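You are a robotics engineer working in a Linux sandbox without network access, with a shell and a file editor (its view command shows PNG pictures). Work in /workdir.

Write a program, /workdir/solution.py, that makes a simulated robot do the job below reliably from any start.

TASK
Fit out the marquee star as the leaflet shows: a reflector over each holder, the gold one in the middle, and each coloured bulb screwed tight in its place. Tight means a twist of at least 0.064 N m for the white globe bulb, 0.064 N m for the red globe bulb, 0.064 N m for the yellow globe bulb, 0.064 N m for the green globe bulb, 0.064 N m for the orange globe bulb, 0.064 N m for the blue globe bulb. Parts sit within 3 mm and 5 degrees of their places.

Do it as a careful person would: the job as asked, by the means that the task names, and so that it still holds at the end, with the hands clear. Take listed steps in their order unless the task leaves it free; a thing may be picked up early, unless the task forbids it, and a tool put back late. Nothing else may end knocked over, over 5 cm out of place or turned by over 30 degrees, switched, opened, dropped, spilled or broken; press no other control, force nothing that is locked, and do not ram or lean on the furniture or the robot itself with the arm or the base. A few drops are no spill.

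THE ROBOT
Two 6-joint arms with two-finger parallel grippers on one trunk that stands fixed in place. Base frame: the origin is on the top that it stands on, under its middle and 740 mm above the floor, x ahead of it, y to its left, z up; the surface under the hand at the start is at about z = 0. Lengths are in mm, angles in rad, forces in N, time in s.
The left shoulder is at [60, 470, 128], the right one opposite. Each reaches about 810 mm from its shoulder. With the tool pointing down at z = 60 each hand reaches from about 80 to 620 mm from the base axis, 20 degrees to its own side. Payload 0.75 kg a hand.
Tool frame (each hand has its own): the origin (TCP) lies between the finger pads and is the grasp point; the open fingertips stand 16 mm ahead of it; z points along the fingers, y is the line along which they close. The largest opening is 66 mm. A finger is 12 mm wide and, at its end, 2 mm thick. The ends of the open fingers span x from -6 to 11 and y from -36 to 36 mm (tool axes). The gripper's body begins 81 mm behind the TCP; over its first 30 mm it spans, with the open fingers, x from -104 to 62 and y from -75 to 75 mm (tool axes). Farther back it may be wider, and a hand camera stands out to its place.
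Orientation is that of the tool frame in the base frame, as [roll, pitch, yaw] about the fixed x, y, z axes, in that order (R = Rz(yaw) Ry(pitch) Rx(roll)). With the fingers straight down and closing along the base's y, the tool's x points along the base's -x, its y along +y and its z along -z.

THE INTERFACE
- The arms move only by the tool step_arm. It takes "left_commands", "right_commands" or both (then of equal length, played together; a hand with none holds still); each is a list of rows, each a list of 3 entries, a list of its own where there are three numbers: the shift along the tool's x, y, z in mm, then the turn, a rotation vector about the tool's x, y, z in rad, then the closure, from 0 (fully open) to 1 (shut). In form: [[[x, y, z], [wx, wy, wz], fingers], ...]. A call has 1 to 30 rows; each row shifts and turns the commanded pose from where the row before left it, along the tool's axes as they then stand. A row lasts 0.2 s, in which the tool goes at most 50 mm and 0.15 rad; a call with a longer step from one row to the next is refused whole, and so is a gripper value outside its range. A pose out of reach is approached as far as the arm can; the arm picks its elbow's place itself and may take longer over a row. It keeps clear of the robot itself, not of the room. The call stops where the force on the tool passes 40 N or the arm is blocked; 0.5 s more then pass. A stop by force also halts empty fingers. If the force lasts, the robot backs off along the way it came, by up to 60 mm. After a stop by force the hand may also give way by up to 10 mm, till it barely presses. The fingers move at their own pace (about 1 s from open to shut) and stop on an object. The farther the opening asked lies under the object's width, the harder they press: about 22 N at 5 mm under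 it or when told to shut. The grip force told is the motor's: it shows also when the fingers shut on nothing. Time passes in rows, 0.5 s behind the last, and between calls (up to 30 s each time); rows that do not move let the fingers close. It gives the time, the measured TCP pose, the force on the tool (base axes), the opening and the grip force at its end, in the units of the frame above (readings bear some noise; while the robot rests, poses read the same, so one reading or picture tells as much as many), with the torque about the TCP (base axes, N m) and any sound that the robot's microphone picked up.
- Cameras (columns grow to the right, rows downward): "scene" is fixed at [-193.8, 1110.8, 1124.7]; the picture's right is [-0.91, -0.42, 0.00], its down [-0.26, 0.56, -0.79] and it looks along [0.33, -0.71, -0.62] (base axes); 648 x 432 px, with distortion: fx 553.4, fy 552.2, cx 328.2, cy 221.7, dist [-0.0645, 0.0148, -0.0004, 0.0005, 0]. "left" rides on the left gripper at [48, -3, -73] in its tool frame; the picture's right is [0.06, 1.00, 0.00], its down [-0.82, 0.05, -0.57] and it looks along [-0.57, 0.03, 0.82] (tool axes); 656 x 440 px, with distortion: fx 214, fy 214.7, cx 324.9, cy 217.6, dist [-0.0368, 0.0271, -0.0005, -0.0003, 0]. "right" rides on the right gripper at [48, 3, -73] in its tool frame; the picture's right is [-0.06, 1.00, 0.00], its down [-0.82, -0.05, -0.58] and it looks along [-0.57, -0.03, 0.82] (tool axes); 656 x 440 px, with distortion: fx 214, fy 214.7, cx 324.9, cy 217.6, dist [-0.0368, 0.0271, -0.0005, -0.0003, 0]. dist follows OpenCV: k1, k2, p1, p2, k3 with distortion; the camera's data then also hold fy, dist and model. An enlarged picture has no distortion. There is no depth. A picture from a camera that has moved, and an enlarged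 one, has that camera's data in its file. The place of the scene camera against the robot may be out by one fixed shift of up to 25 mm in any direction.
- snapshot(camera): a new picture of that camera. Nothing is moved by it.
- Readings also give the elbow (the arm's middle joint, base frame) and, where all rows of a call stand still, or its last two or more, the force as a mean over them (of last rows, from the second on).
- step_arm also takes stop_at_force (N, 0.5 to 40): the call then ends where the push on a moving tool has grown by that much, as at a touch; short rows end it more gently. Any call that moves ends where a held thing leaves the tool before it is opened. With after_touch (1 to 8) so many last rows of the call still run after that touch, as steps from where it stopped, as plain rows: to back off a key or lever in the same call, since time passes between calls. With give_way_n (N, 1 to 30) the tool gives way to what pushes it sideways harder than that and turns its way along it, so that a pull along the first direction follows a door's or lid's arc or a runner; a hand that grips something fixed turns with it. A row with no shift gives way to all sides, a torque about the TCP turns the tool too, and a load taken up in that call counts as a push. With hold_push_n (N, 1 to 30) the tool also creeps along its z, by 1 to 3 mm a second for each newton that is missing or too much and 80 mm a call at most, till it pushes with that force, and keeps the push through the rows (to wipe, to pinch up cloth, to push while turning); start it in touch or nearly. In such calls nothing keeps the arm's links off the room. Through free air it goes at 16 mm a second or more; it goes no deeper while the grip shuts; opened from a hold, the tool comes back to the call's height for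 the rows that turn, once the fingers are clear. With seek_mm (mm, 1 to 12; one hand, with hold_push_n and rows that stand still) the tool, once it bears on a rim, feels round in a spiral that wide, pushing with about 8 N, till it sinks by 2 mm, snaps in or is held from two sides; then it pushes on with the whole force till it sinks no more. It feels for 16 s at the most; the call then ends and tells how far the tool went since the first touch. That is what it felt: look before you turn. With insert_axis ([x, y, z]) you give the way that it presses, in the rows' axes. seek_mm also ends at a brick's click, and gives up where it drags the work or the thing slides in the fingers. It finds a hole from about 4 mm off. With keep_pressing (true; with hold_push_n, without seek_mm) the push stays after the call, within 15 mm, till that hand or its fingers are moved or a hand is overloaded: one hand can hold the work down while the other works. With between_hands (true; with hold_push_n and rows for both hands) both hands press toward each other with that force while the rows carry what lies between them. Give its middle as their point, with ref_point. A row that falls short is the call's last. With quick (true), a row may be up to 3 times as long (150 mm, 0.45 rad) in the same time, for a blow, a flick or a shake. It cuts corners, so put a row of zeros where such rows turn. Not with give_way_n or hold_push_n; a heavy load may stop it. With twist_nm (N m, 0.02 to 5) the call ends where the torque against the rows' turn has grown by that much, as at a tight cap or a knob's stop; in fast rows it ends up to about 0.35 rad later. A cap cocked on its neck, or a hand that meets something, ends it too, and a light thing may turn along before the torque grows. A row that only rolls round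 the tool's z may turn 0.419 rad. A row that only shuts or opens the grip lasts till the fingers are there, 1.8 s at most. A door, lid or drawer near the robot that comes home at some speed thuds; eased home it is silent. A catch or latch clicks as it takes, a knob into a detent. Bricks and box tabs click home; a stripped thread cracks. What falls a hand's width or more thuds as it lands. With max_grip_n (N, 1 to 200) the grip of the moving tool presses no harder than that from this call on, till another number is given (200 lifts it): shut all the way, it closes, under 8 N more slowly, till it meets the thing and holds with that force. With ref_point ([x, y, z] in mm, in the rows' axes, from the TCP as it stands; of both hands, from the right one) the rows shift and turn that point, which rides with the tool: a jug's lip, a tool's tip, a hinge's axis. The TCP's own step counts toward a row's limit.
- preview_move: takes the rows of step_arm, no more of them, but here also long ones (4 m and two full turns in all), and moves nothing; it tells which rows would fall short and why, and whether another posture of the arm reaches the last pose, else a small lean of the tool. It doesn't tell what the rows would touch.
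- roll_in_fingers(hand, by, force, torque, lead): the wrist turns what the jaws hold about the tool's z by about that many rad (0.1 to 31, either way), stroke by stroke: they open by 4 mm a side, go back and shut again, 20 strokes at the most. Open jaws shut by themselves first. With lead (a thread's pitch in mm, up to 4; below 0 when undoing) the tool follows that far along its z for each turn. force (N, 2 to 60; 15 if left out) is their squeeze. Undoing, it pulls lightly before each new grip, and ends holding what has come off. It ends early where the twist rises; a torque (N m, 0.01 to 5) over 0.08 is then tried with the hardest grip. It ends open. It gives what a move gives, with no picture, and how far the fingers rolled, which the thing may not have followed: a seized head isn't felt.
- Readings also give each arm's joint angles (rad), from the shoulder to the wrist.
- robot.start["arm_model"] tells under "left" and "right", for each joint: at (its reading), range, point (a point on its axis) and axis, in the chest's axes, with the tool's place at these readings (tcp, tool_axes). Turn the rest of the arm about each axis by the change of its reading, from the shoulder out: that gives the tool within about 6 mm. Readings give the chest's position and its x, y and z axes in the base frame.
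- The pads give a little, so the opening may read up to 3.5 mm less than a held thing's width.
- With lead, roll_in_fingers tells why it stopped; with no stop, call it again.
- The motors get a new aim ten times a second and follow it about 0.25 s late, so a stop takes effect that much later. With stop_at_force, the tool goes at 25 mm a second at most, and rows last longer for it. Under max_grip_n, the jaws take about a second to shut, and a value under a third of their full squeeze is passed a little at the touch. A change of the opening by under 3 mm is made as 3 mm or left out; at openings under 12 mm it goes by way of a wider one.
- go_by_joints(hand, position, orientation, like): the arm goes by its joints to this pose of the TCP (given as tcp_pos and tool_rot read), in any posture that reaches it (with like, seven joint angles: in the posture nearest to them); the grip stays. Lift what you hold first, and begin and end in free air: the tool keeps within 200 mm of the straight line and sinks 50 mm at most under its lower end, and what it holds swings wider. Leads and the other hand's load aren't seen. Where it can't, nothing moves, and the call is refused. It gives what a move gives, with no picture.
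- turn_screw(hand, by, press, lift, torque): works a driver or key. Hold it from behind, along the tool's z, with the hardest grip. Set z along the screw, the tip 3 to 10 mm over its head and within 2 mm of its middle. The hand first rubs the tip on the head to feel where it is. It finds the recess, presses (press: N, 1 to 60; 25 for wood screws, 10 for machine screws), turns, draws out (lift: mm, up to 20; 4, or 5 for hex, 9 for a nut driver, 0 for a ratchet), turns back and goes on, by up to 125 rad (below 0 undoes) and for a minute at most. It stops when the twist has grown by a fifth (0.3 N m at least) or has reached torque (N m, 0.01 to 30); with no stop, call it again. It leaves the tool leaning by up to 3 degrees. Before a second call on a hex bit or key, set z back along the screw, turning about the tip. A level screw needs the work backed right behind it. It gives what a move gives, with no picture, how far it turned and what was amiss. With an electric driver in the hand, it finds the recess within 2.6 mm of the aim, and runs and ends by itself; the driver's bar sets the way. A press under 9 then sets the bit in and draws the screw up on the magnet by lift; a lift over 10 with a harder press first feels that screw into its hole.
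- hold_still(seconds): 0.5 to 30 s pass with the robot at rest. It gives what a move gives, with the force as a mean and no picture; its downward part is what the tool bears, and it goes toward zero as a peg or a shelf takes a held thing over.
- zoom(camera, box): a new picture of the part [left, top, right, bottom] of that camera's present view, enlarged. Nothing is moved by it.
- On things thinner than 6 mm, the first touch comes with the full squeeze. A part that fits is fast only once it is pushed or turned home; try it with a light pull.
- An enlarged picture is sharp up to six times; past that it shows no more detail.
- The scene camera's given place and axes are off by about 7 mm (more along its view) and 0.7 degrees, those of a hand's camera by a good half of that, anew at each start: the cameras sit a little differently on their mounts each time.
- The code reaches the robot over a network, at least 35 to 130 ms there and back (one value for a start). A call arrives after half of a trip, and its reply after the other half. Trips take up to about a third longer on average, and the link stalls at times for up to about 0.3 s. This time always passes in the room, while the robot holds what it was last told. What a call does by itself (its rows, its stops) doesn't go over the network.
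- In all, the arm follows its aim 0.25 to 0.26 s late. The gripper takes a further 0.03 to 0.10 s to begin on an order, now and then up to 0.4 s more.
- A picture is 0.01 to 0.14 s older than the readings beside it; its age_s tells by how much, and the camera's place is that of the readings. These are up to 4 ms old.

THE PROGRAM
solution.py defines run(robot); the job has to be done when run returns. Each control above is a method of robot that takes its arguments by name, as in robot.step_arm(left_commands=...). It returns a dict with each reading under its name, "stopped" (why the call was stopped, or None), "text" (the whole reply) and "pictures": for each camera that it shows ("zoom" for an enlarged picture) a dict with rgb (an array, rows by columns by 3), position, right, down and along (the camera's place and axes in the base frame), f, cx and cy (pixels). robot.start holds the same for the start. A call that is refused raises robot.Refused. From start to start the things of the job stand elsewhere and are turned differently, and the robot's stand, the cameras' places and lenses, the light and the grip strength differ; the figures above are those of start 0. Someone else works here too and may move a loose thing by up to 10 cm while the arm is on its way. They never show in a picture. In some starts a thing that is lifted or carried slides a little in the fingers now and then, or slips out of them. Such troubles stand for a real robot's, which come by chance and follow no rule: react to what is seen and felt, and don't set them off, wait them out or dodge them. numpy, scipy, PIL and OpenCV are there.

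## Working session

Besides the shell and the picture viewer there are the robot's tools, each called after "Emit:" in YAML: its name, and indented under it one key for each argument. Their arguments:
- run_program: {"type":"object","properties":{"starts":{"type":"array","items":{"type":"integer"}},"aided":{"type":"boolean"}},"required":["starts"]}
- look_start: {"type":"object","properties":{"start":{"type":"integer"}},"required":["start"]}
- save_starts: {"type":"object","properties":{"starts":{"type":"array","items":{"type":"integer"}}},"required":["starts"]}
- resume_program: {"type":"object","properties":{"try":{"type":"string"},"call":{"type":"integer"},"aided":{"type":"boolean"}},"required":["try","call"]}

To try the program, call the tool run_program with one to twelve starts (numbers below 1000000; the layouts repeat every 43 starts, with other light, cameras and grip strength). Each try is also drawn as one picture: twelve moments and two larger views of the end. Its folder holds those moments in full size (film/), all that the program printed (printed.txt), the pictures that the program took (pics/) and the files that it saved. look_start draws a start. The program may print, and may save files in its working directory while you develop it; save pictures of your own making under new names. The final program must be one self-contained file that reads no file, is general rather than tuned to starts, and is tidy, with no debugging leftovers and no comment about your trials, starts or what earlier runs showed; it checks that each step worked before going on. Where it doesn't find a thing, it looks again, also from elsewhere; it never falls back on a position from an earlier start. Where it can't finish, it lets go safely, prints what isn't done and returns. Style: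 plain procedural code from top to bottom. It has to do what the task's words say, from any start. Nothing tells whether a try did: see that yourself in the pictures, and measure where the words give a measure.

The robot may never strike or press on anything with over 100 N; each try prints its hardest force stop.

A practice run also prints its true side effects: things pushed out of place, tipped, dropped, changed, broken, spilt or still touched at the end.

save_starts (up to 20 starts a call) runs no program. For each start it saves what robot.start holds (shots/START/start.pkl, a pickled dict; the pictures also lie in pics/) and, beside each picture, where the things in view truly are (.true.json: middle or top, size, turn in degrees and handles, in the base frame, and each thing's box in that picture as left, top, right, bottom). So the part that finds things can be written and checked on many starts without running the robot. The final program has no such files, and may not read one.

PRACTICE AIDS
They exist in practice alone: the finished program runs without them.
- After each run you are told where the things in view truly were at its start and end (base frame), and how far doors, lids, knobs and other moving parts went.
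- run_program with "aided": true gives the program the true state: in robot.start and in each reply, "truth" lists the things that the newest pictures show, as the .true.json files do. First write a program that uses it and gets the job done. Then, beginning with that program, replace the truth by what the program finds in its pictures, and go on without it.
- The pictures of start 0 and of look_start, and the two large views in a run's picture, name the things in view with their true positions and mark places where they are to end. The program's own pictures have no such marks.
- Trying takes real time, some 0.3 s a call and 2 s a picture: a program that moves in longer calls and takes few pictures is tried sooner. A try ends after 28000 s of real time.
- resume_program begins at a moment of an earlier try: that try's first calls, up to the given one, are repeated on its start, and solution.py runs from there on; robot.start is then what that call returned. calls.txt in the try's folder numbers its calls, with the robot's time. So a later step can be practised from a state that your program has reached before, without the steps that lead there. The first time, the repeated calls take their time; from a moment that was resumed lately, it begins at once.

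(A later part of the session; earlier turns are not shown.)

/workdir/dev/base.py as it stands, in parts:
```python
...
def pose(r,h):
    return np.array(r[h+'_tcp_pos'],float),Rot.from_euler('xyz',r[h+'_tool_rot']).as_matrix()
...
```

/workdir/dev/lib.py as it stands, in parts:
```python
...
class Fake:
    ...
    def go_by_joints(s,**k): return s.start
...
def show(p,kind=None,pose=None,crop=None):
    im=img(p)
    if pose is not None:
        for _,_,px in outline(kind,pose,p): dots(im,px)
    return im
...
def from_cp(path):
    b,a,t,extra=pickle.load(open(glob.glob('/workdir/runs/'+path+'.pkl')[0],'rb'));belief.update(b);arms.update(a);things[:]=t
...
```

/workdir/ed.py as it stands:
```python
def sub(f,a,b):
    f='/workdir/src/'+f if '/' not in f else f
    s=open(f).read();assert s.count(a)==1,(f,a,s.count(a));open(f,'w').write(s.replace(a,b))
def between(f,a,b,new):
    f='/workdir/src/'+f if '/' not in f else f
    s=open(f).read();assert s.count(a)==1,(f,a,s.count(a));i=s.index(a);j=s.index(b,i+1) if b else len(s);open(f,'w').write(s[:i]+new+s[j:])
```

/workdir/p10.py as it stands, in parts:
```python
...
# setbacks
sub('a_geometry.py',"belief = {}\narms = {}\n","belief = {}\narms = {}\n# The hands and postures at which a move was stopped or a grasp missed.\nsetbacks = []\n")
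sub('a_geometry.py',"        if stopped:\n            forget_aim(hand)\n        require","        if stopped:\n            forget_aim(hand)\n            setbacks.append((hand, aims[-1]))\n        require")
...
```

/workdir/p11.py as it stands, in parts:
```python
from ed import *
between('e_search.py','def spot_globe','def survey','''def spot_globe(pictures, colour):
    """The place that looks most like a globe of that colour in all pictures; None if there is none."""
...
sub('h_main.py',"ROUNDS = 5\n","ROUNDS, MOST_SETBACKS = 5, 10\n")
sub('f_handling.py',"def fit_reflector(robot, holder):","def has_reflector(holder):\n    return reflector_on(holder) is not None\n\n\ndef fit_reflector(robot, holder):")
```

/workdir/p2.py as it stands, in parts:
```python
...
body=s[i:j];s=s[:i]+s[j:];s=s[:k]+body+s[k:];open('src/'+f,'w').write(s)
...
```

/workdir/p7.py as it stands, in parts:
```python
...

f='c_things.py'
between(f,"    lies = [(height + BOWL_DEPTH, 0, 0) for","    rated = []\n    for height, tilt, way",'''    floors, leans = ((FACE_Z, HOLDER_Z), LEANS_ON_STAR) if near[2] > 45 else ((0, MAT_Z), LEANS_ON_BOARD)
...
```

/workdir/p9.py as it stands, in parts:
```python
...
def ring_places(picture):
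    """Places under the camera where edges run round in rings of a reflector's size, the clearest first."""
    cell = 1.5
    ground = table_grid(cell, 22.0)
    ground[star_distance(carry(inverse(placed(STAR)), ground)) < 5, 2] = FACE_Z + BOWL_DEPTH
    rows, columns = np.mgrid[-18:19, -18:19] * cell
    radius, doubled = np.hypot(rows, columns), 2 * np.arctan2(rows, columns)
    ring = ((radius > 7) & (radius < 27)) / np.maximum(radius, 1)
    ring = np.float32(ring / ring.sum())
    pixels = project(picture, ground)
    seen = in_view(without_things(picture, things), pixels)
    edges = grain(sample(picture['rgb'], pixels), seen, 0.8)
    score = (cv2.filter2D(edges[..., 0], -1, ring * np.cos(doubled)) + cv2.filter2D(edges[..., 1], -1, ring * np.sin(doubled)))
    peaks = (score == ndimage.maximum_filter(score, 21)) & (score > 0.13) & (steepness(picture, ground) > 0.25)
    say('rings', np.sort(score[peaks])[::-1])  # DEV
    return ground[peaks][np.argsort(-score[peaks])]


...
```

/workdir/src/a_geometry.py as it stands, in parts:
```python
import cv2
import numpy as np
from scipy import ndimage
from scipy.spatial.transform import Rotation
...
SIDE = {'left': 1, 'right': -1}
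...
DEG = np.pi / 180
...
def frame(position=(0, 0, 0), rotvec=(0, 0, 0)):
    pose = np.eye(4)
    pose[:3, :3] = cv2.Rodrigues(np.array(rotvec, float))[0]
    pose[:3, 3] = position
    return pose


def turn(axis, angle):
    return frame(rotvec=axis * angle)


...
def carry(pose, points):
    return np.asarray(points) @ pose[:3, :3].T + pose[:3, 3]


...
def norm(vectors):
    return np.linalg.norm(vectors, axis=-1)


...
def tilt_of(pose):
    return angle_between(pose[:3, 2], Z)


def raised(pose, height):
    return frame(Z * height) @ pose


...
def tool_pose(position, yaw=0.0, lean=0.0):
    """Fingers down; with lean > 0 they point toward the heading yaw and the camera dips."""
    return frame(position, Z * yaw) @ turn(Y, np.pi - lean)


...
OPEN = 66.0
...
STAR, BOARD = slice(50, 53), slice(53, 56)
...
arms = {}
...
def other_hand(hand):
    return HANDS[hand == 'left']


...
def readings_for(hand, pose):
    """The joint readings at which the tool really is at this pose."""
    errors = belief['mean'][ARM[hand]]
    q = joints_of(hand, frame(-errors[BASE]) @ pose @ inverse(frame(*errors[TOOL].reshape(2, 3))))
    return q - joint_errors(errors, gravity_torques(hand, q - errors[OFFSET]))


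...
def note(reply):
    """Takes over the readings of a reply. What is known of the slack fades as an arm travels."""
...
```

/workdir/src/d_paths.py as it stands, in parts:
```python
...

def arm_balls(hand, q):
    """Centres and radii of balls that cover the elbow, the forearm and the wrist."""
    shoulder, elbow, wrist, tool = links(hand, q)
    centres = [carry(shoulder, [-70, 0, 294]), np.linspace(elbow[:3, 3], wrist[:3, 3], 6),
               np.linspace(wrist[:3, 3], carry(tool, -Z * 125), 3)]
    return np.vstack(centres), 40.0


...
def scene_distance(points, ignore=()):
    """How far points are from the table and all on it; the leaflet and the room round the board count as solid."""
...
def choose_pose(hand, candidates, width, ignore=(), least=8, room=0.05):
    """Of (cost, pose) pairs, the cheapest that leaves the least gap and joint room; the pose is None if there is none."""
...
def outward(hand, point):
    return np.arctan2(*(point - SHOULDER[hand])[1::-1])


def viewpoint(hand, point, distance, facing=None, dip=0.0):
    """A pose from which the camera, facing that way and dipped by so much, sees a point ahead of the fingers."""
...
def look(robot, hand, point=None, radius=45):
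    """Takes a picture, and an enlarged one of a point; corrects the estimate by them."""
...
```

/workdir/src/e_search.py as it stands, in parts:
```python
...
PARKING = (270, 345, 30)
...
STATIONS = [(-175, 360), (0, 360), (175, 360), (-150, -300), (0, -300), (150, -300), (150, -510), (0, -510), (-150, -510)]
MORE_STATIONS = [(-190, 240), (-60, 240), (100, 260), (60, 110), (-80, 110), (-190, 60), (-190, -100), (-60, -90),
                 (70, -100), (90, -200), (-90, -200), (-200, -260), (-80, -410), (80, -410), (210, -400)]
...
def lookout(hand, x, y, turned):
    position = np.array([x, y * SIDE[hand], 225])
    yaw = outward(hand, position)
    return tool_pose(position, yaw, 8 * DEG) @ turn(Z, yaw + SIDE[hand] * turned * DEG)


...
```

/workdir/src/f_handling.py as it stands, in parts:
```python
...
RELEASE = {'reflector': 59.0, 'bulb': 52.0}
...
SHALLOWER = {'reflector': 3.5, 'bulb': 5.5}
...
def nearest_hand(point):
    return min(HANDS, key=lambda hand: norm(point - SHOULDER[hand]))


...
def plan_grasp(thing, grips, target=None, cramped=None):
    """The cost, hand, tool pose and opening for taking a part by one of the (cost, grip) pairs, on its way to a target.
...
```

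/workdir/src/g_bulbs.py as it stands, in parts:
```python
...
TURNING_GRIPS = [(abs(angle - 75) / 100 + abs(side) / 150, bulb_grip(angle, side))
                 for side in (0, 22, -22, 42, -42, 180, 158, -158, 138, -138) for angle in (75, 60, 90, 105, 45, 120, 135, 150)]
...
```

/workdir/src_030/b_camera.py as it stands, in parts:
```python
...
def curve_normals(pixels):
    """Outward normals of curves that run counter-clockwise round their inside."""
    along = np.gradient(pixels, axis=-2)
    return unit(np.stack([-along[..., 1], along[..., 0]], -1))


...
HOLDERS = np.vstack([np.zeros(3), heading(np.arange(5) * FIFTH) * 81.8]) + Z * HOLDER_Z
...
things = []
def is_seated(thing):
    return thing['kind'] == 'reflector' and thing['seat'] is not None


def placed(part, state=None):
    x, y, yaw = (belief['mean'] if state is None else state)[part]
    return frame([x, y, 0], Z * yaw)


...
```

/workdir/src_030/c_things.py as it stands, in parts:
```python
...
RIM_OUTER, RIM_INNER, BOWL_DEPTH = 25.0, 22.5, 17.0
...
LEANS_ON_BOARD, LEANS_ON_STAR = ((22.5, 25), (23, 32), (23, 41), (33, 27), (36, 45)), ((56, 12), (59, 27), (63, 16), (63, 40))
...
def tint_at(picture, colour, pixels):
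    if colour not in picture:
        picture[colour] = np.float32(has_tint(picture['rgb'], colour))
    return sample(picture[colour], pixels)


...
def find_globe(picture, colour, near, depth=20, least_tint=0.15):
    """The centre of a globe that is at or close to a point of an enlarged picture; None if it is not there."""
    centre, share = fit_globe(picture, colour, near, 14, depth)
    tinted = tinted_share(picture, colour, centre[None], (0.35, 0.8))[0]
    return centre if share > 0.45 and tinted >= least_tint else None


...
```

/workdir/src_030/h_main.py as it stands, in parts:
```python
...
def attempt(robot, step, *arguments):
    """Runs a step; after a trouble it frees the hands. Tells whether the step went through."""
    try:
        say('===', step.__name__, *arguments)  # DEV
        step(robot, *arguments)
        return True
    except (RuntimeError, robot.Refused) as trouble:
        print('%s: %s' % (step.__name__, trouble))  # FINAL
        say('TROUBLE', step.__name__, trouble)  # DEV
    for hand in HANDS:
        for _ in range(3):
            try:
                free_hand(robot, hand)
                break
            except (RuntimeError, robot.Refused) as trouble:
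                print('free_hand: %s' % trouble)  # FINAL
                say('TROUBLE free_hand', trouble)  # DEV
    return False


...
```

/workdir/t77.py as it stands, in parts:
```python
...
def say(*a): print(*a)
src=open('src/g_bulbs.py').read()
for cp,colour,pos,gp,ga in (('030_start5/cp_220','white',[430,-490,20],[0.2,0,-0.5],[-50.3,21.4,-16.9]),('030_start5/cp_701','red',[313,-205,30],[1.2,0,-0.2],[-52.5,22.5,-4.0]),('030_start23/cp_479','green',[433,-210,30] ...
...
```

```bash
cd /workdir; cat src/b_camera.py; cat build.sh
```

```text
# ---------------------------------------------------------------- pictures and edges

# The three edges that outline a finger, as corners in the tool frame with the gripper open.
FINGER = np.array([[13.45, 47.35, -11.2], [8.4, 33.26, 16.7], [-1.6, 33.0, 15.7], [-20.27, 38.22, -35.2]])


def as_picture(data, hand, zoom=1.0):
    arm = arms[hand]
    return {'hand': hand, 'q': arm['q'], 'width': arm['width'], 'zoom': zoom,
            'rgb': cv2.GaussianBlur(data['rgb'].astype(np.float32), (0, 0), 0.6 + 0.1 * zoom) + 1,
            'f': np.array([data['f'], data.get('fy', data['f'])]), 'centre': np.array([data['cx'], data['cy']]) - 0.5,
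            'dist': np.array(data.get('dist', np.zeros(5)), float), 'pose': true_pose(hand) @ arm['mount']}


def snap(robot, hand):
    return as_picture(robot.snapshot(camera=hand)['pictures'][hand], hand)


def enlarge(robot, picture, point, radius):
    """An enlarged picture of what lies within radius of a point of the picture just taken."""
    height, width = picture['rgb'].shape[:2]
    middle = np.nan_to_num(project(picture, point))
    half = np.clip(radius * picture['f'][0] / norm(point - picture['pose'][:3, 3]), 45, 160) * np.array([1.48, 1])
    middle = np.clip(middle, half, [width, height] - half)
    box = np.r_[middle - half, middle + half].round().astype(int).tolist()
    data = robot.zoom(camera=picture['hand'], box=box)['pictures']['zoom']
    return as_picture(data, picture['hand'], data['f'] / picture['f'][0])


def project(picture, points, pose=None):
    """Pixels of points; NaN for those behind the camera or far outside its view."""
    pose = picture['pose'] if pose is None else pose
    local = (points - pose[:3, 3]) @ pose[:3, :3]
    depth = np.where(local[..., 2] > 0.4 * norm(local), local[..., 2], np.nan)
    x, y = local[..., 0] / depth, local[..., 1] / depth
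    k1, k2, p1, p2 = picture['dist'][:4]
    r2 = x * x + y * y
    radial = 1 + r2 * (k1 + r2 * k2)
    return np.stack([x * radial + 2 * p1 * x * y + p2 * (r2 + 2 * x * x),
                     y * radial + p1 * (r2 + 2 * y * y) + 2 * p2 * x * y], -1) * picture['f'] + picture['centre']


def sample(image, pixels):
    flat = np.nan_to_num(pixels, nan=-9).reshape(-1, 2).astype(np.float32)
    padded = np.resize(flat, (len(flat) // 1000 + 1, 1000, 2))
    values = cv2.remap(image, padded, None, cv2.INTER_LINEAR, borderMode=cv2.BORDER_REPLICATE)
    return values.reshape(-1, *image.shape[2:])[:len(flat)].reshape(pixels.shape[:-1] + image.shape[2:])


def finger_corners(width):
    corners = FINGER - Y * (OPEN - min(width, OPEN)) / 2
    return np.array([corners, corners[::-1] * [1, -1, 1]])


def clear_view(picture):
    """A mask of the pixels that the hand's own fingers do not cover."""
    if 'clear' not in picture:
        mask = np.ones(picture['rgb'].shape[:2], np.uint8)
        right, left = project(picture, finger_corners(picture['width']), arms[picture['hand']]['mount'])
        for (far, tip, heel, low), side in ((right, 1), (left[::-1], -1)):
            outline = [far, tip, heel, low + 3 * (low - heel), [side * 9000, 9000], [side * 9000, far[1] - 150]]
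            cv2.fillPoly(mask, [np.int32(outline)], 0)
        mask[[0, -1]] = mask[:, [0, -1]] = 0
        picture['clear'] = cv2.erode(mask, np.ones((3, 3), np.uint8), iterations=int(2 + picture['zoom']))
    return picture['clear']


def in_view(picture, pixels):
    return sample(clear_view(picture), pixels) > 0


def is_white(rgb):
    return (rgb.min(-1) > 0.55 * rgb.max(-1)) & (rgb[..., 1] > 80)


def is_red(rgb):
    return (rgb[..., 0] > 1.6 * rgb[..., 1]) & (rgb[..., 1] < 1.6 * rgb[..., 2]) & (rgb[..., 0] > 35)


def is_wood(rgb):
    return (rgb[..., 0] > 1.45 * rgb[..., 2]) & (rgb[..., 0] < 1.8 * rgb[..., 1]) & (rgb[..., 1] > 1.1 * rgb[..., 2])


def is_mat(rgb):
    return (rgb[..., 0] < 1.5 * rgb[..., 2]) & (rgb[..., 2] < 1.6 * rgb[..., 0]) & (rgb.max(-1) < 160)


# Kinds of edge: from the colours inside and outside and the slope across, its strength and whether it is one.
def star_edge(inner, outer, slope):
    return -slope[..., 1], is_white(inner) & is_red(outer)


def holder_edge(inner, outer, slope):
    return slope[..., 0], (inner.max(-1) < 70) & (outer[..., 0] > 2 * inner[..., 0]) & ~is_red(inner)


def mat_edge(inner, outer, slope):
    return slope[..., 0], is_mat(inner) & is_wood(outer)


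def rack_edge(inner, outer, slope):
    return -slope[..., 0], is_wood(inner) & is_mat(outer)


def hole_edge(inner, outer, slope):
    return slope[..., 0], is_wood(outer) & (inner[..., 0] < 0.75 * outer[..., 0])


def finger_edge(inner, outer, slope):
    return slope.mean(-1), inner.max(-1) < 110


def any_edge(inner, outer, slope):
    return norm(slope) / 1.7, True


def curve_normals(pixels):
    """Outward normals of curves that run counter-clockwise round their inside."""
    along = np.gradient(pixels, axis=-2)
    return unit(np.stack([-along[..., 1], along[..., 0]], -1))


def find_edges(picture, kind, pixels, normals, reach):
    """For each pixel, how far along its normal the edge lies; NaN where there is none."""
    side = int(4 + picture['zoom'])
    count = int(2 * reach) + 1
    steps = np.arange(-count - side, count + side + 1) * 0.5
    places = pixels[:, None] + steps[:, None] * normals[:, None]
    profile = ndimage.gaussian_filter1d(sample(picture['rgb'], places), 1.0, axis=1)
    slope = np.gradient(profile, 0.5, axis=1)[:, side:-side]
    strength, fitting = kind(profile[:, :-2 * side], profile[:, 2 * side:], slope)
    if kind is not finger_edge:
        fitting = fitting & in_view(picture, places[:, side:-side])
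    before, here, after = strength[:, :-2], strength[:, 1:-1], strength[:, 2:]
    steps = steps[side + 1:-side - 1]
    peaks = (here > before) & (here >= after) & (here > 2.0) & fitting[:, 1:-1]
    scores = peaks * np.sqrt(np.abs(here)) * np.exp(-(steps / reach) ** 2)
    best = np.arange(len(pixels)), scores.argmax(1)
    fine = 0.25 * (before - after)[best] / np.minimum((before - 2 * here + after)[best], -1e-6)
    return np.where(scores[best] > 0, steps[best[1]] + fine, np.nan)


def fit_edges(model, mean, cov, reaches, start=None):
    """Moves a model's curves onto the edges in its pictures, held back by a prior.

    model(x) lists (picture, kind of edge, curves in pixels). Returns x, its covariance and,
    per entry, how many points lie on an edge and how many are in view."""
    values, vectors = np.linalg.eigh(cov)
    root = vectors * np.sqrt(np.maximum(values, 1e-14))
    v = np.zeros(len(mean)) if start is None else np.linalg.solve(root, start - mean)

    def all_pixels(entries):
        return np.concatenate([curves.reshape(-1, 2) for _, _, curves in entries])

    for reach in reaches:
        entries = model(mean + root @ v)
        normals = [curve_normals(curves).reshape(-1, 2) for _, _, curves in entries]
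        gaps, scales, shown = [], [], []
        for (picture, kind, curves), normal in zip(entries, normals):
            pixels, scale = curves.reshape(-1, 2), picture['zoom'] ** (0.5 if reach < 3 else 1)
            seen = np.isfinite(normal[:, 0]) & (kind is finger_edge or in_view(picture, pixels))
            gap = np.full(len(pixels), np.nan)
            if seen.any():
                gap[seen] = find_edges(picture, kind, pixels[seen], normal[seen], reach * scale)
            gaps.append(gap)
            scales.append(np.full(len(gap), scale))
            shown.append(seen.sum())
        here, normals, scales = all_pixels(entries), np.concatenate(normals), np.concatenate(scales)
        slopes = np.stack([((all_pixels(model(mean + root @ v + 1e-4 * column)) - here) * normals).sum(1) * 1e4
                           for column in root.T], 1) / scales[:, None]
        gap = np.concatenate(gaps) / scales
        used = np.isfinite(gap) & np.isfinite(slopes).all(1)
        gap, slopes, step = np.where(used, gap, 0), np.where(used[:, None], slopes, 0), np.zeros(len(v))
        for spread in reach * np.array([1.0, 0.5, 0.3, 0.2, 0.2]):
            weights = used / (1 + ((gap - slopes @ step) / spread) ** 2) ** 1.5 / (2 * spread) ** 2
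            information = slopes.T @ (slopes * weights[:, None]) + np.eye(len(v))
            step = np.linalg.solve(information, slopes.T @ (weights * gap) - v)
        v = v + step
    close = np.split(used & (np.abs(gap - slopes @ step) < 0.7), np.cumsum([len(g) for g in gaps])[:-1])
    counts = np.array([[part.sum() for part in close], shown]).T
    return mean + root @ v, root @ np.linalg.inv(information) @ root.T, counts


def calibrate_mount(hand, pictures):
    """Finds where the camera sits on the gripper from the outline of the open fingers."""
    picture = dict(pictures[0], rgb=np.max([p['rgb'] for p in pictures], 0))
    corners = finger_corners(OPEN)
    edges = lines(corners[:, :-1].reshape(-1, 3), corners[:, 1:].reshape(-1, 3), 12, 0.15)
    mount = arms[hand]['mount']
    normals = curve_normals(project(picture, edges, mount))
    shifts = np.mgrid[-14:15, -14:15, -14:15:2].reshape(3, -1).T
    pixels = project(picture, edges[:, ::2] - shifts[:, None, None], mount)
    light = ndimage.gaussian_filter(np.log(picture['rgb'].mean(2) + 15), 1.3)
    contrast = sample(light, pixels + 2 * normals[:, ::2]) - sample(light, pixels - 2 * normals[:, ::2])
    start = np.r_[shifts[np.clip(contrast, -0.3, 0.5).sum((1, 2)).argmax()], 0, 0, 0]

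    def moved(x):
        return frame(x[:3]) @ mount @ frame(rotvec=x[3:])

    x, _, counts = fit_edges(lambda x: [(picture, finger_edge, project(picture, edges, moved(x)))], np.zeros(6),
                             np.diag(np.r_[[6.0] * 3, [0.35 * DEG] * 3] ** 2), (4, 2.5, 1.5, 1.5), start)
    arms[hand]['mount'] = moved(x)
    for picture in pictures:
        picture.pop('clear', None)
    return counts[0, 0] > 0.5 * counts[0, 1]


# ---------------------------------------------------------------- the star and the board

FACE_Z, RIM_Z, HOLDER_Z, MAT_Z, RACK_Z = 36.8, 40.7, 51.7, 11.2, 26.0
HOLDER_RADIUS, RACK_HOLE_RADIUS = 9.8, 6.3

# In the star's frame x points to the hanger. Holder 0 is the middle one, the others run counter-clockwise.
STAR_CORNERS = heading(np.arange(10) * 36 * DEG) * np.array([146.0, 74.0] * 5)[:, None]
HOLDERS = np.vstack([np.zeros(3), heading(np.arange(5) * FIFTH) * 81.8]) + Z * HOLDER_Z
HANGER = X * 158
COLOURS = ('white', 'red', 'yellow', 'green', 'orange', 'blue')
METALS = ('gold',) + ('silver',) * 5

SQUARE = np.array([[1, -1, 0], [1, 1, 0], [-1, 1, 0], [-1, -1, 0]])
BOARD_FROM_STAR = np.array([21.7, 0, 0])
MAT_HALF, RACK_HALF = np.array([154, 364, 0]), np.array([124.7, 16.75, 0])
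RACKS = np.array([[0, -214.7, 0], [0, -319.7, 0]])
RACK_HOLES = (RACKS[:, None] + np.outer([-95, 0, 95], X)).reshape(-1, 3) + Z * RACK_Z
CIRCLE, RING = heading(np.linspace(0, 2 * np.pi, 17)), heading(np.linspace(0, 2 * np.pi, 29))

# The parts: each a dict with kind, colour, pose (its z is the part's axis) and seat, its pose on the star or None.
things = []


def is_seated(thing):
    return thing['kind'] == 'reflector' and thing['seat'] is not None


def placed(part, state=None):
    x, y, yaw = (belief['mean'] if state is None else state)[part]
    return frame([x, y, 0], Z * yaw)


def wall_edges(corners, eye, z_from_inside, z_from_outside, count):
    """The outline of a low wall: its foot or its top, by the side that the camera is on."""
    ends = np.roll(corners, -1, 0)
    inside = np.cross(ends - corners, eye - corners)[:, 2] > 0
    return lines(corners, ends, count) + np.where(inside, z_from_inside, z_from_outside)[:, None, None] * Z


def landmarks(eye, state):
    """The kinds of edge of the star, of its reflectors and of the board, each with its curves."""
    star, board = placed(STAR, state), placed(BOARD, state)
    over_star, over_board = carry(inverse(star), eye), carry(inverse(board), eye)
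    away = HOLDERS - over_star
    far_halves = heading(np.arctan2(away[:, 1], away[:, 0])[:, None] + np.linspace(-1.6, 1.6, 13))
    rims = [carry(thing['seat'], RING * radius) for thing in things if is_seated(thing) for radius in (RIM_OUTER, RIM_INNER)]
    racks = [wall_edges(rack + SQUARE * RACK_HALF, over_board, RACK_Z, MAT_Z, 12) for rack in RACKS]
    of_star = ((star_edge, wall_edges(STAR_CORNERS, over_star, FACE_Z, RIM_Z, 16)),
               (holder_edge, HOLDERS[:, None] + HOLDER_RADIUS * far_halves),
               (any_edge, np.reshape(rims, (-1, len(RING), 3))))
    of_board = ((mat_edge, wall_edges(SQUARE * MAT_HALF, over_board, MAT_Z, MAT_Z, 50)),
                (rack_edge, np.concatenate(racks)), (hole_edge, RACK_HOLES[:, None] + RACK_HOLE_RADIUS * CIRCLE))
    for _, curves in of_star:
        curves[unit(over_star - curves)[..., 2] < 0.25] = np.nan
    return ([(kind, carry(star, curves)) for kind, curves in of_star]
            + [(kind, carry(board, curves)) for kind, curves in of_board])


def without_things(picture, hide):
    """The picture with those things masked out as well."""
    mask = clear_view(picture).copy()
    for thing in hide:
        for points in body_of(thing):
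            pixels = project(picture, carry(thing['pose'], points))
            if np.isfinite(pixels).all():
                cv2.fillConvexPoly(mask, cv2.convexHull(np.int32(pixels.round())), 0)
    return dict(picture, clear=mask)


def masked_for(picture):
    """For each kind of landmark, the picture without the things that hide it."""
    bare, over_reflectors = (without_things(picture, [t for t in things if not (keep and is_seated(t))]) for keep in (0, 1))
    return [bare, over_reflectors, over_reflectors, bare, bare, bare]


def camera_pose(picture, state=None):
    return true_pose(picture['hand'], picture['q'], state) @ arms[picture['hand']]['mount']


def fit_landmarks(picture, start, star_spread, reaches, kinds=None):
    """The estimate that fits a picture best, searched from a start; and the counts of edge points."""
    hand, masked = picture['hand'], masked_for(picture)[:kinds]
    cov = belief['cov'].copy()
    cov[ARM[hand], ARM[hand]][SLACK, SLACK] += np.diag(SLACK_SPREAD ** 2) * 0.2
    cov[STAR, STAR] += np.diag([star_spread, star_spread, star_spread / 130]) ** 2
    free = np.r_[ARM[hand], STAR, BOARD]
    prior = cov[np.ix_(free, free)]

    def model(x):
        state = belief['mean'].copy()
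        state[free] = x
        camera = camera_pose(picture, state)
        return [(shown, kind, project(shown, curves, camera))
                for shown, (kind, curves) in zip(masked, landmarks(camera[:3, 3], state))]

    rough = fit_edges(lambda x: [entry for entry in model(x) if entry[1] is not any_edge],
                      belief['mean'][free], prior, reaches, start[free])[0] if reaches else start[free]
    x, posterior, counts = fit_edges(model, belief['mean'][free], prior, (2.5, 1.5), rough)
    gain = np.linalg.solve(prior, cov[free]).T
    cov -= gain @ (prior - posterior) @ gain.T
    return {'mean': belief['mean'] + gain @ (x - belief['mean'][free]), 'cov': (cov + cov.T) / 2}, counts


def nudged_star(picture, state):
    """The state with the star shifted and turned a little, to where its edges suit a picture best."""
    camera, masked = camera_pose(picture, state), masked_for(picture)
    shifts, best = spots_round(np.zeros(3), 12, 1.5), (-np.inf,)
    for yaw in np.arange(-4, 5, 2) * DEG:
        turned = state.copy()
        turned[STAR] += Z * yaw
        score = sum(evidence(shown, project(shown, curves + shifts[:, None, None], camera))
                    for shown, (_, curves) in zip(masked[:3], landmarks(camera[:3, 3], turned)))
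        turned[STAR] += shifts[score.argmax()]
        best = max(best, (score.max(), turned), key=lambda entry: entry[0])
    return best[1]


def shifted_star(picture, state):
    """The state with the star wherever in a picture a white star with a red rim fits best."""
    cell, corner = 3.0, np.array([-50.0, -600.0])
    ground = np.dstack([*(np.mgrid[:300, :400] * cell + corner[:, None, None]), np.full((300, 400), FACE_Z)])
    pixels = project(picture, ground, camera_pose(picture, state))
    colours, seen = sample(picture['rgb'], pixels), in_view(picture, pixels)
    white, red = np.float32(is_white(colours) & seen), np.float32(is_red(colours) & seen)
    best = (-np.inf,)
    for yaw in state[STAR][2] + np.arange(-36, 36, 4) * DEG:
        shape = np.zeros((121, 121), np.uint8)
        cv2.fillPoly(shape, [np.int32(carry(turn(Z, yaw), STAR_CORNERS)[:, 1::-1] / cell + 60.5)], 1)
        rim = np.float32(cv2.dilate(shape, np.ones((3, 3), np.uint8), iterations=4) - shape)
        score = cv2.filter2D(white, -1, shape - 2 * rim) + cv2.filter2D(red, -1, rim - shape)
        at = np.unravel_index(score.argmax(), score.shape)
        best = max(best, (score[at], *(np.array(at) * cell + corner), yaw))
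    shifted = state.copy()
    shifted[STAR] = best[1:]
    return shifted


def locate(picture):
    """Corrects the estimate by the landmarks in a picture; where the star's do not fit, it may have been pushed."""
    estimate, counts = fit_landmarks(picture, belief['mean'], 0.1, (9, 4))
    for search, spread, reaches in ((nudged_star, 6, ()), (shifted_star, 40, (20, 10, 5))):
        found, shown = counts[:3].sum(0)
        if shown < 40 or found > 0.6 * shown:
            break
        other, more = fit_landmarks(picture, search(picture, estimate['mean']), spread, reaches)
        if more[:3, 0].sum() > max(1.3 * found + 12, 0.5 * more[:3, 1].sum()) and more[:, 0].sum() > counts[:, 0].sum() + 12:
            say('star moved', other['mean'][STAR] - belief['mean'][STAR], counts[:3].ravel(), more[:3].ravel())  # DEV
            estimate, counts = other, more
    belief.update(estimate)
    picture['pose'] = camera_pose(picture)
    return counts


def catch_star(picture):
    """Searches a whole picture for the star; tells whether it is there."""
    estimate, counts = fit_landmarks(picture, shifted_star(picture, belief['mean']), 0, (20, 10, 5), kinds=1)
    if counts[0, 0] < max(70, 0.7 * counts[0, 1]):
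        return False
    belief.update(estimate)
    picture['pose'] = camera_pose(picture)
    return True


def expect_board():
    """Looks for the board under the star from now on."""
    belief['mean'][BOARD] = belief['mean'][STAR] + placed(STAR)[:3, :3] @ BOARD_FROM_STAR
    belief['cov'][BOARD] = belief['cov'][STAR]
    belief['cov'][:, BOARD] = belief['cov'][:, STAR]
    belief['cov'][BOARD, BOARD] += np.diag([10, 10, 0.03]) ** 2


def find_hanger(picture):
    """Turns the star's frame to the point with the hanger's black mark; tells whether mark and board both show."""
    spots = np.array([[r, side, FACE_Z] for r in (104, 108, 120, 124, 128, 132) for side in (-1.5, 1.5)])
    pixels = project(picture, np.array([carry(placed(STAR) @ turn(Z, k * FIFTH), spots) for k in range(5)]))
    light = np.log(sample(picture['rgb'], pixels)[..., 1])
    contrast = (light[:, :4].mean(1) - light[:, 4:].mean(1)) * in_view(picture, pixels).all(1)
    say('hanger contrast', contrast)  # DEV
    if contrast.max() < 0.4:
        return False
    before = {name: value.copy() for name, value in belief.items()}
    belief['mean'][STAR][2] += contrast.argmax() * FIFTH
    expect_board()
    found, shown = fit_landmarks(picture, belief['mean'], 0.1, (20, 9, 4))[1][3:].sum(0)
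    say('board', found, shown)  # DEV
    if found < 0.15 * shown:
        belief.update(before)
    return found >= 0.15 * shown


def doubt_star(shift):
    """Allows for the star having been pushed along by about so many mm."""
    belief['cov'][STAR, STAR] += np.diag([shift, shift, shift / 150]) ** 2
#!/bin/bash
# build.sh files... -> solution.py (dev build with harness)
cat "$@" dev/harness.py | grep -v '# FINAL$' > solution.py
python3 -m py_compile solution.py
```

```bash
cd /workdir; python3 - <<'E'
from ed import *
between('d_paths.py',"def viewpoint(","def look(",'''def viewpoint(hand, point, distance, facing=None, dip=0.0):
    """A pose from which the camera, facing that way and dipped by so much, sees a point ahead of the fingers."""
    out = outward(hand, point)
    facing = out if facing is None else facing
    leans = [(out, lean * DEG) for lean in (0, 10, -10, 20, 30, 45)]
    leans += [(out + side * DEG, lean * DEG) for side in (70, -70) for lean in (22, 36)]
    return choose_pose(hand, [
        (abs(lean) * 2 + abs(way - out) / 2 + abs(roll) + extra / 40,
         tool_pose(point, way, lean) @ turn(Z, way - facing + roll) @ turn(Y, -dip) @ frame(-Z * (distance + extra)))
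        for way, lean in leans for roll in (0, 0.6, -0.6, 1.2, -1.2) for extra in (0, 30, 60)], OPEN, least=14)[1]


''')
E
cat > t82.py <<'E'
exec(open('dev/lib.py').read())
from_cp('031_start26/cp_868')
things[:]=[t for t in things if t['seat'] is not None]
b={'kind':'bulb','colour':'blue','pose':frame(),'seat':None};things.append(b)
print('   ',*['%4d'%x for x in range(170,660,45)])
for y in (-620,-605,-580,-540,-480,-420,-340,-260,-190):
    row=[]
    for x in range(170,660,45):
        things.pop()
        z=31 if (abs(x-375)<154 and y>-410) else 20
        free=scene_distance(np.array([[x,y,z+14.]]))[0]>19
        things.append(b)
        if not free: row.append('   .');continue
        b['pose']=frame([x,y,z],Z*np.random.rand()*6.3)@turn(Y,88*DEG)
        v=viewpoint(nearest_hand(b['pose'][:3,3]),b['pose'][:3,3],70) is not None
        for i,w in enumerate(((TURNING_GRIPS[:12]+TURNING_GRIPS[40:44],None),(TURNING_GRIPS,None,6),(TURNING_GRIPS,None,3))):
            c,h,t,wd=plan_grasp(b,*w)
            if h: break
        row.append('  '+('v' if v else '!')+(str(i) if h else '!'))
    print(y,*row)
for x,y in STATIONS+MORE_STATIONS:
    hand='left' if y>0 else 'right';o=other_hand(hand);arms[o]['q']=readings_for(o,lookout(o,*PARKING))
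    p=viewpoint(hand, carry(placed(BOARD), [x, y, 20]), 170, -SIDE[hand] * np.pi / 2)
    print((x,y),None if p is None else round(180-tilt_of(p)/DEG),end='; ')
E
time python3 t82.py
```

```text
     170  215  260  305  350  395  440  485  530  575  620
-620   v!   v2   v1   v0   v1   v1   v1   v2   v1   v1   v1
-605   v2   v0   v0   v0   v1   v0   v0   v0   v0   v0   v0
-580   v2   v0   v0   v0   v0   v0   v0   v0   v0   v0   v0
-540   v!   v0   v0   v0   v0   v0   v0   v0   v0   v0   v0
-480    .   v0   v0   v0   v0   v0   v0   v0   v0   v0   v0
-420    .   v0   v0   v0   v0   v0   v0   v0   v0   v0   v0
-340   v1   v0   v0   v0   v0   v0   v0   v0   v0   v0   v1
-260   v0   v0    .    .    .    .    .    .   v1    .    .
-190   v0   v0   v0   v0   v0    .   v0   v0   v1    .    .
(-175, 360) 0; (0, 360) 0; (175, 360) 10; (-150, -300) 0; (0, -300) 0; (150, -300) 0; (150, -510) 0; (0, -510) 0; (-150, -510) 0; (-190, 240) 0; (-60, 240) 0; (100, 260) 0; (60, 110) 10; (-80, 110) 0; (-190, 60) 0; (-190, -100) 0; (-60, -90) 0; (70, -100) 10; (90, -200) 0; (-90, -200) 0; (-200, -260) 10; (-80, -410) 0; (80, -410) 0; (210, -400) 10; 
real	1m0.477s
user	1m0.463s
sys	0m0.040s
```

```bash
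cd /workdir; python3 - <<'E'
from ed import *
sub('a_geometry.py',"import cv2\nimport numpy as np\n",'''"""Fits out the marquee star: a reflector over each holder, then each bulb screwed tight in its place.

The arms' readings are some millimetres and degrees out, so every picture of a hand's camera is used to correct
one estimate of the arms' errors and of the places of the star and the board. Each part is found in pictures,
measured again in the fingers, steered to its holder and checked there. Lengths are in mm, angles in rad.
"""
import cv2
import numpy as np
''')
s=open('src/h_main.py').read().replace("except (RuntimeError, robot.Refused) as trouble:","except (RuntimeError, ValueError, robot.Refused) as trouble:");open('src/h_main.py','w').write(s)
E
cat > final.sh <<'E'
#!/bin/bash
cat src/*.py | grep -v '# DEV$' | sed 's/  # FINAL$//' > ${1:-solution.py}
python3 -m pyflakes ${1:-solution.py}
E
chmod +x final.sh; ./final.sh /tmp/final.py; wc /tmp/final.py; awk 'length>120{print FILENAME":"FNR": "length}' /tmp/final.py | wc -l;  awk 'length>120{print FNR": "$0}' /tmp/final.py; grep -n "say(\|kp(\|rep(\|kl(\|checkpoint\|open(\|'call'" /tmp/final.py; python3 - <<'E'
import re,ast
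s=open('/tmp/final.py').read();t=ast.parse(s)
names=[n.name for n in t.body if isinstance(n,ast.FunctionDef)]+[x.id for n in t.body if isinstance(n,ast.Assign) for tg in n.targets for x in ast.walk(tg) if isinstance(x,ast.Name)]
print('unused:',[n for n in names if len(re.findall(r'\b%s\b'%n,s))<2])
E
```

```text
 2023 12165 94239 /tmp/final.py
25
222:         note(robot.go_by_joints(hand=hand, position=pose[:3, 3].tolist(), like=list(arm['reply'][hand + '_joint angles']),
622:     rims = [carry(thing['seat'], RING * radius) for thing in things if is_seated(thing) for radius in (RIM_OUTER, RIM_INNER)]
648:     bare, over_reflectors = (without_things(picture, [t for t in things if not (keep and is_seated(t))]) for keep in (0, 1))
722:         if more[:3, 0].sum() > max(1.3 * found + 12, 0.5 * more[:3, 1].sum()) and more[:, 0].sum() > counts[:, 0].sum() + 12:
796:     return centres[:, None] + radius * (ring * np.sqrt(np.abs(1 - (radius / distance) ** 2)) + toward * radius / distance)
888: LEANS_ON_BOARD, LEANS_ON_STAR = ((22.5, 25), (23, 32), (23, 41), (33, 27), (36, 45)), ((56, 12), (59, 27), (63, 16), (63, 40))
1013:     curves = np.array([carry(turn(Y, angle), stem_outline(carry(turn(Y, -angle), Z * distance))) for angle in angles])[which]
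1018:     fit[:, 3:] -= 1.3 * tint_at(picture, colour, pixels - 0.8 * scale * curve_normals(pixels))[:, 3:] * (colour != 'white')
1023:     """The pose of a bulb, with one of these axes, whose globe each picture shows at its centre; and the stem's score."""
1047: FINGER_BODY = np.array([[-2, 0, 16], [9, 0, 17], [-2, 3, 16], [9, 3, 16], [-8, 2, 2], [12, 2, 2], [-5, 9, 2], [11, 9, 2],
1163:     """Of (cost, pose) pairs, the cheapest that leaves the least gap and joint room; the pose is None if there is none."""
1221: STATIONS = [(-175, 360), (0, 360), (175, 360), (-150, -300), (0, -300), (150, -300), (150, -510), (0, -510), (-150, -510)]
1303:     score = cv2.filter2D(edges[..., 0], -1, ring * np.cos(doubled)) + cv2.filter2D(edges[..., 1], -1, ring * np.sin(doubled))
1377: # Per kind of part: the openings to take it and to let it go with, the grip force, and the openings that it can then show.
1423:         width, least, grips = RELEASE[kind], cramped, grips + [(cost + 1, raised(grip, SHALLOWER[kind])) for cost, grip in grips]
1444:     """The pose of a reflector that is at this one, or shifted and tipped from it, in an enlarged picture; None if it is not there."""
1458:     """The pose of a bulb that is about where it is believed to be; None if it is not there. Notes whether its stem shows."""
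1460:     centre = find_globe(picture, bulb['colour'], pose[:3, 3], least_tint=0 if arms[picture['hand']]['held'] is bulb else 0.15)
1489:     """Looks at a part from just above the tool pose that takes it; returns that pose corrected, or None if it needs planning anew."""
1507:     """Takes a part, by a grip that gets it to the target or else by one of the others, and lifts it; returns the hand."""
1583:         require(joint_room(q) > -0.1 and clearance(hand, q, arms[hand]['width'], [thing]) > 3, 'the grip no longer serves')
1664:     return next((thing for thing in things if is_seated(thing) and norm(thing['seat'][:3, 3] - HOLDERS[holder]) < 20), None)
1695:     """The fingers take a bulb by its globe, its cap that far from their direction and that far round from the camera."""
1703:                  for side in (0, 22, -22, 42, -42, 180, 158, -158, 138, -138) for angle in (75, 60, 90, 105, 45, 120, 135, 150)]
1707: # Twists (N m), with the wrist's friction in them: where the cap begins to seat, when it is tight, and at the thread's end.
unused: []
python3.13: No module named pyflakes
```

```bash
cd /workdir; sed -i '/pyflakes/d' final.sh; cp /tmp/final.py /tmp/before.py; python3 - <<'E'
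from ed import *
sub('a_geometry.py',"""        note(robot.go_by_joints(hand=hand, position=pose[:3, 3].tolist(), like=list(arm['reply'][hand + '_joint angles']),
""","""        note(robot.go_by_joints(hand=hand, position=pose[:3, 3].tolist(),
                                like=list(arm['reply'][hand + '_joint angles']),
""")
sub('b_camera.py',"for thing in things if is_seated(thing) for radius in (RIM_OUTER, RIM_INNER)]","for thing in things if is_seated(thing)\n            for radius in (RIM_OUTER, RIM_INNER)]")
sub('b_camera.py',"if not (keep and is_seated(t))]) for keep in (0, 1))","if not (keep and is_seated(t))])\n                             for keep in (0, 1))")
sub('b_camera.py',"        if more[:3, 0].sum() > max(1.3 * found + 12, 0.5 * more[:3, 1].sum()) and more[:, 0].sum() > counts[:, 0].sum() + 12:","        if (more[:3, 0].sum() > max(1.3 * found + 12, 0.5 * more[:3, 1].sum())\n                and more[:, 0].sum() > counts[:, 0].sum() + 12):")
sub('c_things.py',"(radius / distance) ** 2)) + toward * radius / distance)","(radius / distance) ** 2))\n                                        + toward * radius / distance)")
sub('c_things.py',"LEANS_ON_BOARD, LEANS_ON_STAR = ((22.5, 25), (23, 32), (23, 41), (33, 27), (36, 45)), ((56, 12), (59, 27), (63, 16), (63, 40))","LEANS_ON_BOARD = ((22.5, 25), (23, 32), (23, 41), (33, 27), (36, 45))\nLEANS_ON_STAR = ((56, 12), (59, 27), (63, 16), (63, 40))")
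sub('c_things.py',"Z * distance))) for angle in angles])[which]","Z * distance)))\n                       for angle in angles])[which]")
sub('c_things.py',"    fit[:, 3:] -= 1.3 * tint_at(picture, colour, pixels - 0.8 * scale * curve_normals(pixels))[:, 3:] * (colour != 'white')","    if colour != 'white':\n        fit[:, 3:] -= 1.3 * tint_at(picture, colour, pixels - 0.8 * scale * curve_normals(pixels))[:, 3:]")
sub('c_things.py','"""The pose of a bulb, with one of these axes, whose globe each picture shows at its centre; and the stem\'s score."""','"""The pose, with one of these axes, of a bulb whose globe each picture shows at its centre; and its score."""')
between('d_paths.py',"FINGER_BODY = ","\n\ndef arm_balls","""FINGER_BODY = np.array([[-2, 0, 16], [9, 0, 17], [-2, 3, 16], [9, 3, 16], [-8, 2, 2], [12, 2, 2],
                        [-5, 9, 2], [11, 9, 2], [-12, 3, -11], [17, 3, -11], [-8, 15, -11], [14, 15, -11],
                        [-21, 5, -35], [25, 5, -35], [-12, 26, -35], [15, 26, -35], [-22, 36, -58], [22, 36, -58]])
""")
sub('d_paths.py','the cheapest that leaves the least gap and joint room; the pose is None if there is none."""','the cheapest that leaves this much gap and joint room; else the pose is None."""')
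sub('e_search.py',"(0, -300), (150, -300), (150, -510), (0, -510), (-150, -510)]","(0, -300), (150, -300),\n            (150, -510), (0, -510), (-150, -510)]")
sub('e_search.py',"    score = cv2.filter2D(edges[..., 0], -1, ring * np.cos(doubled)) + cv2.filter2D(edges[..., 1], -1, ring * np.sin(doubled))","    score = (cv2.filter2D(edges[..., 0], -1, ring * np.cos(doubled))\n             + cv2.filter2D(edges[..., 1], -1, ring * np.sin(doubled)))")
sub('f_handling.py',"# Per kind of part: the openings to take it and to let it go with, the grip force, and the openings that it can then show.","# Per kind of part: the openings to take it and to let it go with, the grip force, and the range of its held width.")
sub('f_handling.py',"        width, least, grips = RELEASE[kind], cramped, grips + [(cost + 1, raised(grip, SHALLOWER[kind])) for cost, grip in grips]","        width, least = RELEASE[kind], cramped\n        grips = grips + [(cost + 1, raised(grip, SHALLOWER[kind])) for cost, grip in grips]")
sub('f_handling.py','"""The pose of a reflector that is at this one, or shifted and tipped from it, in an enlarged picture; None if it is not there."""','"""The pose of a reflector that an enlarged picture shows at or near this one; None if it is not there."""')
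sub('f_handling.py','"""The pose of a bulb that is about where it is believed to be; None if it is not there. Notes whether its stem shows."""','"""The pose of a bulb that is about where it is believed to be, or None. Notes whether its stem shows."""')
sub('f_handling.py',"    centre = find_globe(picture, bulb['colour'], pose[:3, 3], least_tint=0 if arms[picture['hand']]['held'] is bulb else 0.15)","    held = arms[picture['hand']]['held'] is bulb\n    centre = find_globe(picture, bulb['colour'], pose[:3, 3], least_tint=0 if held else 0.15)")
sub('f_handling.py','"""Looks at a part from just above the tool pose that takes it; returns that pose corrected, or None if it needs planning anew."""','"""Looks at a part from above the tool pose that takes it; returns that pose corrected, or None to plan anew."""')
sub('f_handling.py','"""Takes a part, by a grip that gets it to the target or else by one of the others, and lifts it; returns the hand."""','"""Lifts a part, by a grip that gets it to the target or else by one of the others; returns the hand."""')
sub('f_handling.py',"[thing]) > 3, 'the grip no longer serves')","[thing]) > 3,\n                'the grip no longer serves')")
sub('f_handling.py',"    return next((thing for thing in things if is_seated(thing) and norm(thing['seat'][:3, 3] - HOLDERS[holder]) < 20), None)","    return next((thing for thing in things\n                 if is_seated(thing) and norm(thing['seat'][:3, 3] - HOLDERS[holder]) < 20), None)")
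sub('g_bulbs.py','"""The fingers take a bulb by its globe, its cap that far from their direction and that far round from the camera."""','"""A grip on a bulb\'s globe, its cap that far from the fingers\' direction and that far round from the camera."""')
sub('g_bulbs.py',"138, -138) for angle in","138, -138)\n                 for angle in")
sub('g_bulbs.py',"# Twists (N m), with the wrist's friction in them: where the cap begins to seat, when it is tight, and at the thread's end.","# Twists (N m), the wrist's friction included: as the cap begins to seat, when it is tight, and at the thread's end.")
E
cat > lint.py <<'E'
import sys,ast,builtins,symtable,re
s=open(sys.argv[1]).read();t=ast.parse(s);top=symtable.symtable(s,'x','exec')
glob={x.get_name() for x in top.get_symbols() if x.is_assigned() or x.is_imported()}|set(dir(builtins))
def walk(tb):
    for x in tb.get_symbols():
        if x.is_global() and x.is_referenced() and x.get_name() not in glob: print('undefined',x.get_name(),tb.get_name())
    for c in tb.get_children(): walk(c)
walk(top)
for f in t.body:
    if isinstance(f,ast.FunctionDef):
        loads={n.id for n in ast.walk(f) if isinstance(n,ast.Name) and isinstance(n.ctx,ast.Load)}
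        stores={n.id for n in ast.walk(f) if isinstance(n,ast.Name) and isinstance(n.ctx,ast.Store)}|{a.arg for a in f.args.args}
        if stores-loads-{'_'}: print('unused in',f.name,stores-loads-{'_'})
names=[n.name for n in t.body if isinstance(n,ast.FunctionDef)]
print('twice defined',{n for n in names if names.count(n)>1},'long lines',[i+1 for i,l in enumerate(s.split('\n')) if len(l)>120])
E
./final.sh /tmp/final.py; python3 lint.py /tmp/final.py; python3 - <<'E'
import ast,difflib
def d(f):
    t=ast.parse(open(f).read())
    for n in ast.walk(t):
        if isinstance(n,ast.FunctionDef) and ast.get_docstring(n): n.body=n.body[1:]
    return ast.unparse(t).split('\n')
print('\n'.join(l[:170] for l in difflib.unified_diff(d('/tmp/before.py'),d('/tmp/final.py'),n=0,lineterm='') if l[0] in '+-'))
E
tail -78 /tmp/final.py
```

```text
unused in finger_edge {'outer'}
unused in any_edge {'inner', 'outer'}
unused in look {'counts'}
twice defined set() long lines []
--- 
+++ 
-LEANS_ON_BOARD, LEANS_ON_STAR = (((22.5, 25), (23, 32), (23, 41), (33, 27), (36, 45)), ((56, 12), (59, 27), (63, 16), (63, 40)))
+LEANS_ON_BOARD = ((22.5, 25), (23, 32), (23, 41), (33, 27), (36, 45))
+LEANS_ON_STAR = ((56, 12), (59, 27), (63, 16), (63, 40))
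-    fit[:, 3:] -= 1.3 * tint_at(picture, colour, pixels - 0.8 * scale * curve_normals(pixels))[:, 3:] * (colour != 'white')
+    if colour != 'white':
+        fit[:, 3:] -= 1.3 * tint_at(picture, colour, pixels - 0.8 * scale * curve_normals(pixels))[:, 3:]
-FINGER_BODY = np.array([[-2, 0, 16], [9, 0, 17], [-2, 3, 16], [9, 3, 16], [-8, 2, 2], [12, 2, 2], [-5, 9, 2], [11, 9, 2], [-12, 3, -11], [17, 3, -11], [-8, 15, -11], [14
+FINGER_BODY = np.array([[-2, 0, 16], [9, 0, 17], [-2, 3, 16], [9, 3, 16], [-8, 2, 2], [12, 2, 2], [-5, 9, 2], [11, 9, 2], [-12, 3, -11], [17, 3, -11], [-8, 15, -11], [14
-        width, least, grips = (RELEASE[kind], cramped, grips + [(cost + 1, raised(grip, SHALLOWER[kind])) for cost, grip in grips])
+        width, least = (RELEASE[kind], cramped)
+        grips = grips + [(cost + 1, raised(grip, SHALLOWER[kind])) for cost, grip in grips]
-    centre = find_globe(picture, bulb['colour'], pose[:3, 3], least_tint=0 if arms[picture['hand']]['held'] is bulb else 0.15)
+    held = arms[picture['hand']]['held'] is bulb
+    centre = find_globe(picture, bulb['colour'], pose[:3, 3], least_tint=0 if held else 0.15)
        bulb = loose_parts(robot, 'bulb', COLOURS[holder])[0]
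        check_reflector(robot, holder)
        require(all(other is bulb for other in bulbs_over(holder)), 'another bulb is in the way')
        insert_bulb(robot, bulb, holder)
    screw_in(robot, bulb_in(holder), holder)


# ---------------------------------------------------------------- the job

ROUNDS, MOST_SETBACKS = 5, 10


def free_hand(robot, hand):
    """After a trouble: lays down what the hand still holds, or opens it, and takes it up."""
    arm = arms[hand]
    thing = arm['held']
    if thing is not None:
        set_grip(robot, hand, 0)
        if grips_it(hand, thing['kind']):
            slide(robot, hand, raised(true_pose(hand), 20))
            plan = plan_laying_flat if thing['kind'] == 'reflector' else plan_turning
            put_down(robot, hand, plan(hand, thing))
            return
        forget(thing)
        arm['held'] = None
        set_grip(robot, hand, OPENING[thing['kind']])
    elif arm['closure'] > 0.5:
        set_grip(robot, hand, RELEASE['bulb'])
    height = true_pose(hand)[2, 3]
    if height < 125:
        slide(robot, hand, raised(true_pose(hand), min(130 - height, 50)))


def attempt(robot, step, *arguments):
    """Runs a step; after a trouble it frees the hands. Tells whether the step went through."""
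    try:
        step(robot, *arguments)
        return True
    except (RuntimeError, ValueError, robot.Refused) as trouble:
        print('%s: %s' % (step.__name__, trouble))
    for hand in HANDS:
        for _ in range(3):
            try:
                free_hand(robot, hand)
                break
            except (RuntimeError, ValueError, robot.Refused) as trouble:
                print('free_hand: %s' % trouble)
    return False


def bulb_order(holder):
    """The middle bulb first, while there is room round it; then those that stand highest."""
    return holder > 0, -max([bulb['pose'][2, 3] for bulb in parts('bulb', COLOURS[holder])], default=0)


def work(robot, step, holder, is_done):
    """Tries a step twice at most; after many knocks and misses nothing more is tried."""
    for _ in range(2):
        if not is_done(holder) and len(setbacks) < MOST_SETBACKS:
            attempt(robot, step, holder)


def run(robot):
    wake_arms(robot)
    if attempt(robot, get_bearings) or attempt(robot, get_bearings):
        for round_ in range(ROUNDS):
            for holder in (0, 5, 1, 4, 2, 3):
                work(robot, fit_reflector, holder, has_reflector)
            if round_ >= 2 or all(map(has_reflector, range(len(HOLDERS)))):
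                for holder in sorted(range(len(HOLDERS)), key=bulb_order):
                    work(robot, fit_bulb, holder, lambda holder: is_tight(holder) or not has_reflector(holder))
    for hand in HANDS:
        attempt(robot, park, hand)
    for holder, colour in enumerate(COLOURS):
        if not has_reflector(holder):
            print('Not done: the reflector for the %s bulb.' % colour)
        if not is_tight(holder):
            print('Not done: the %s bulb.' % colour)
```

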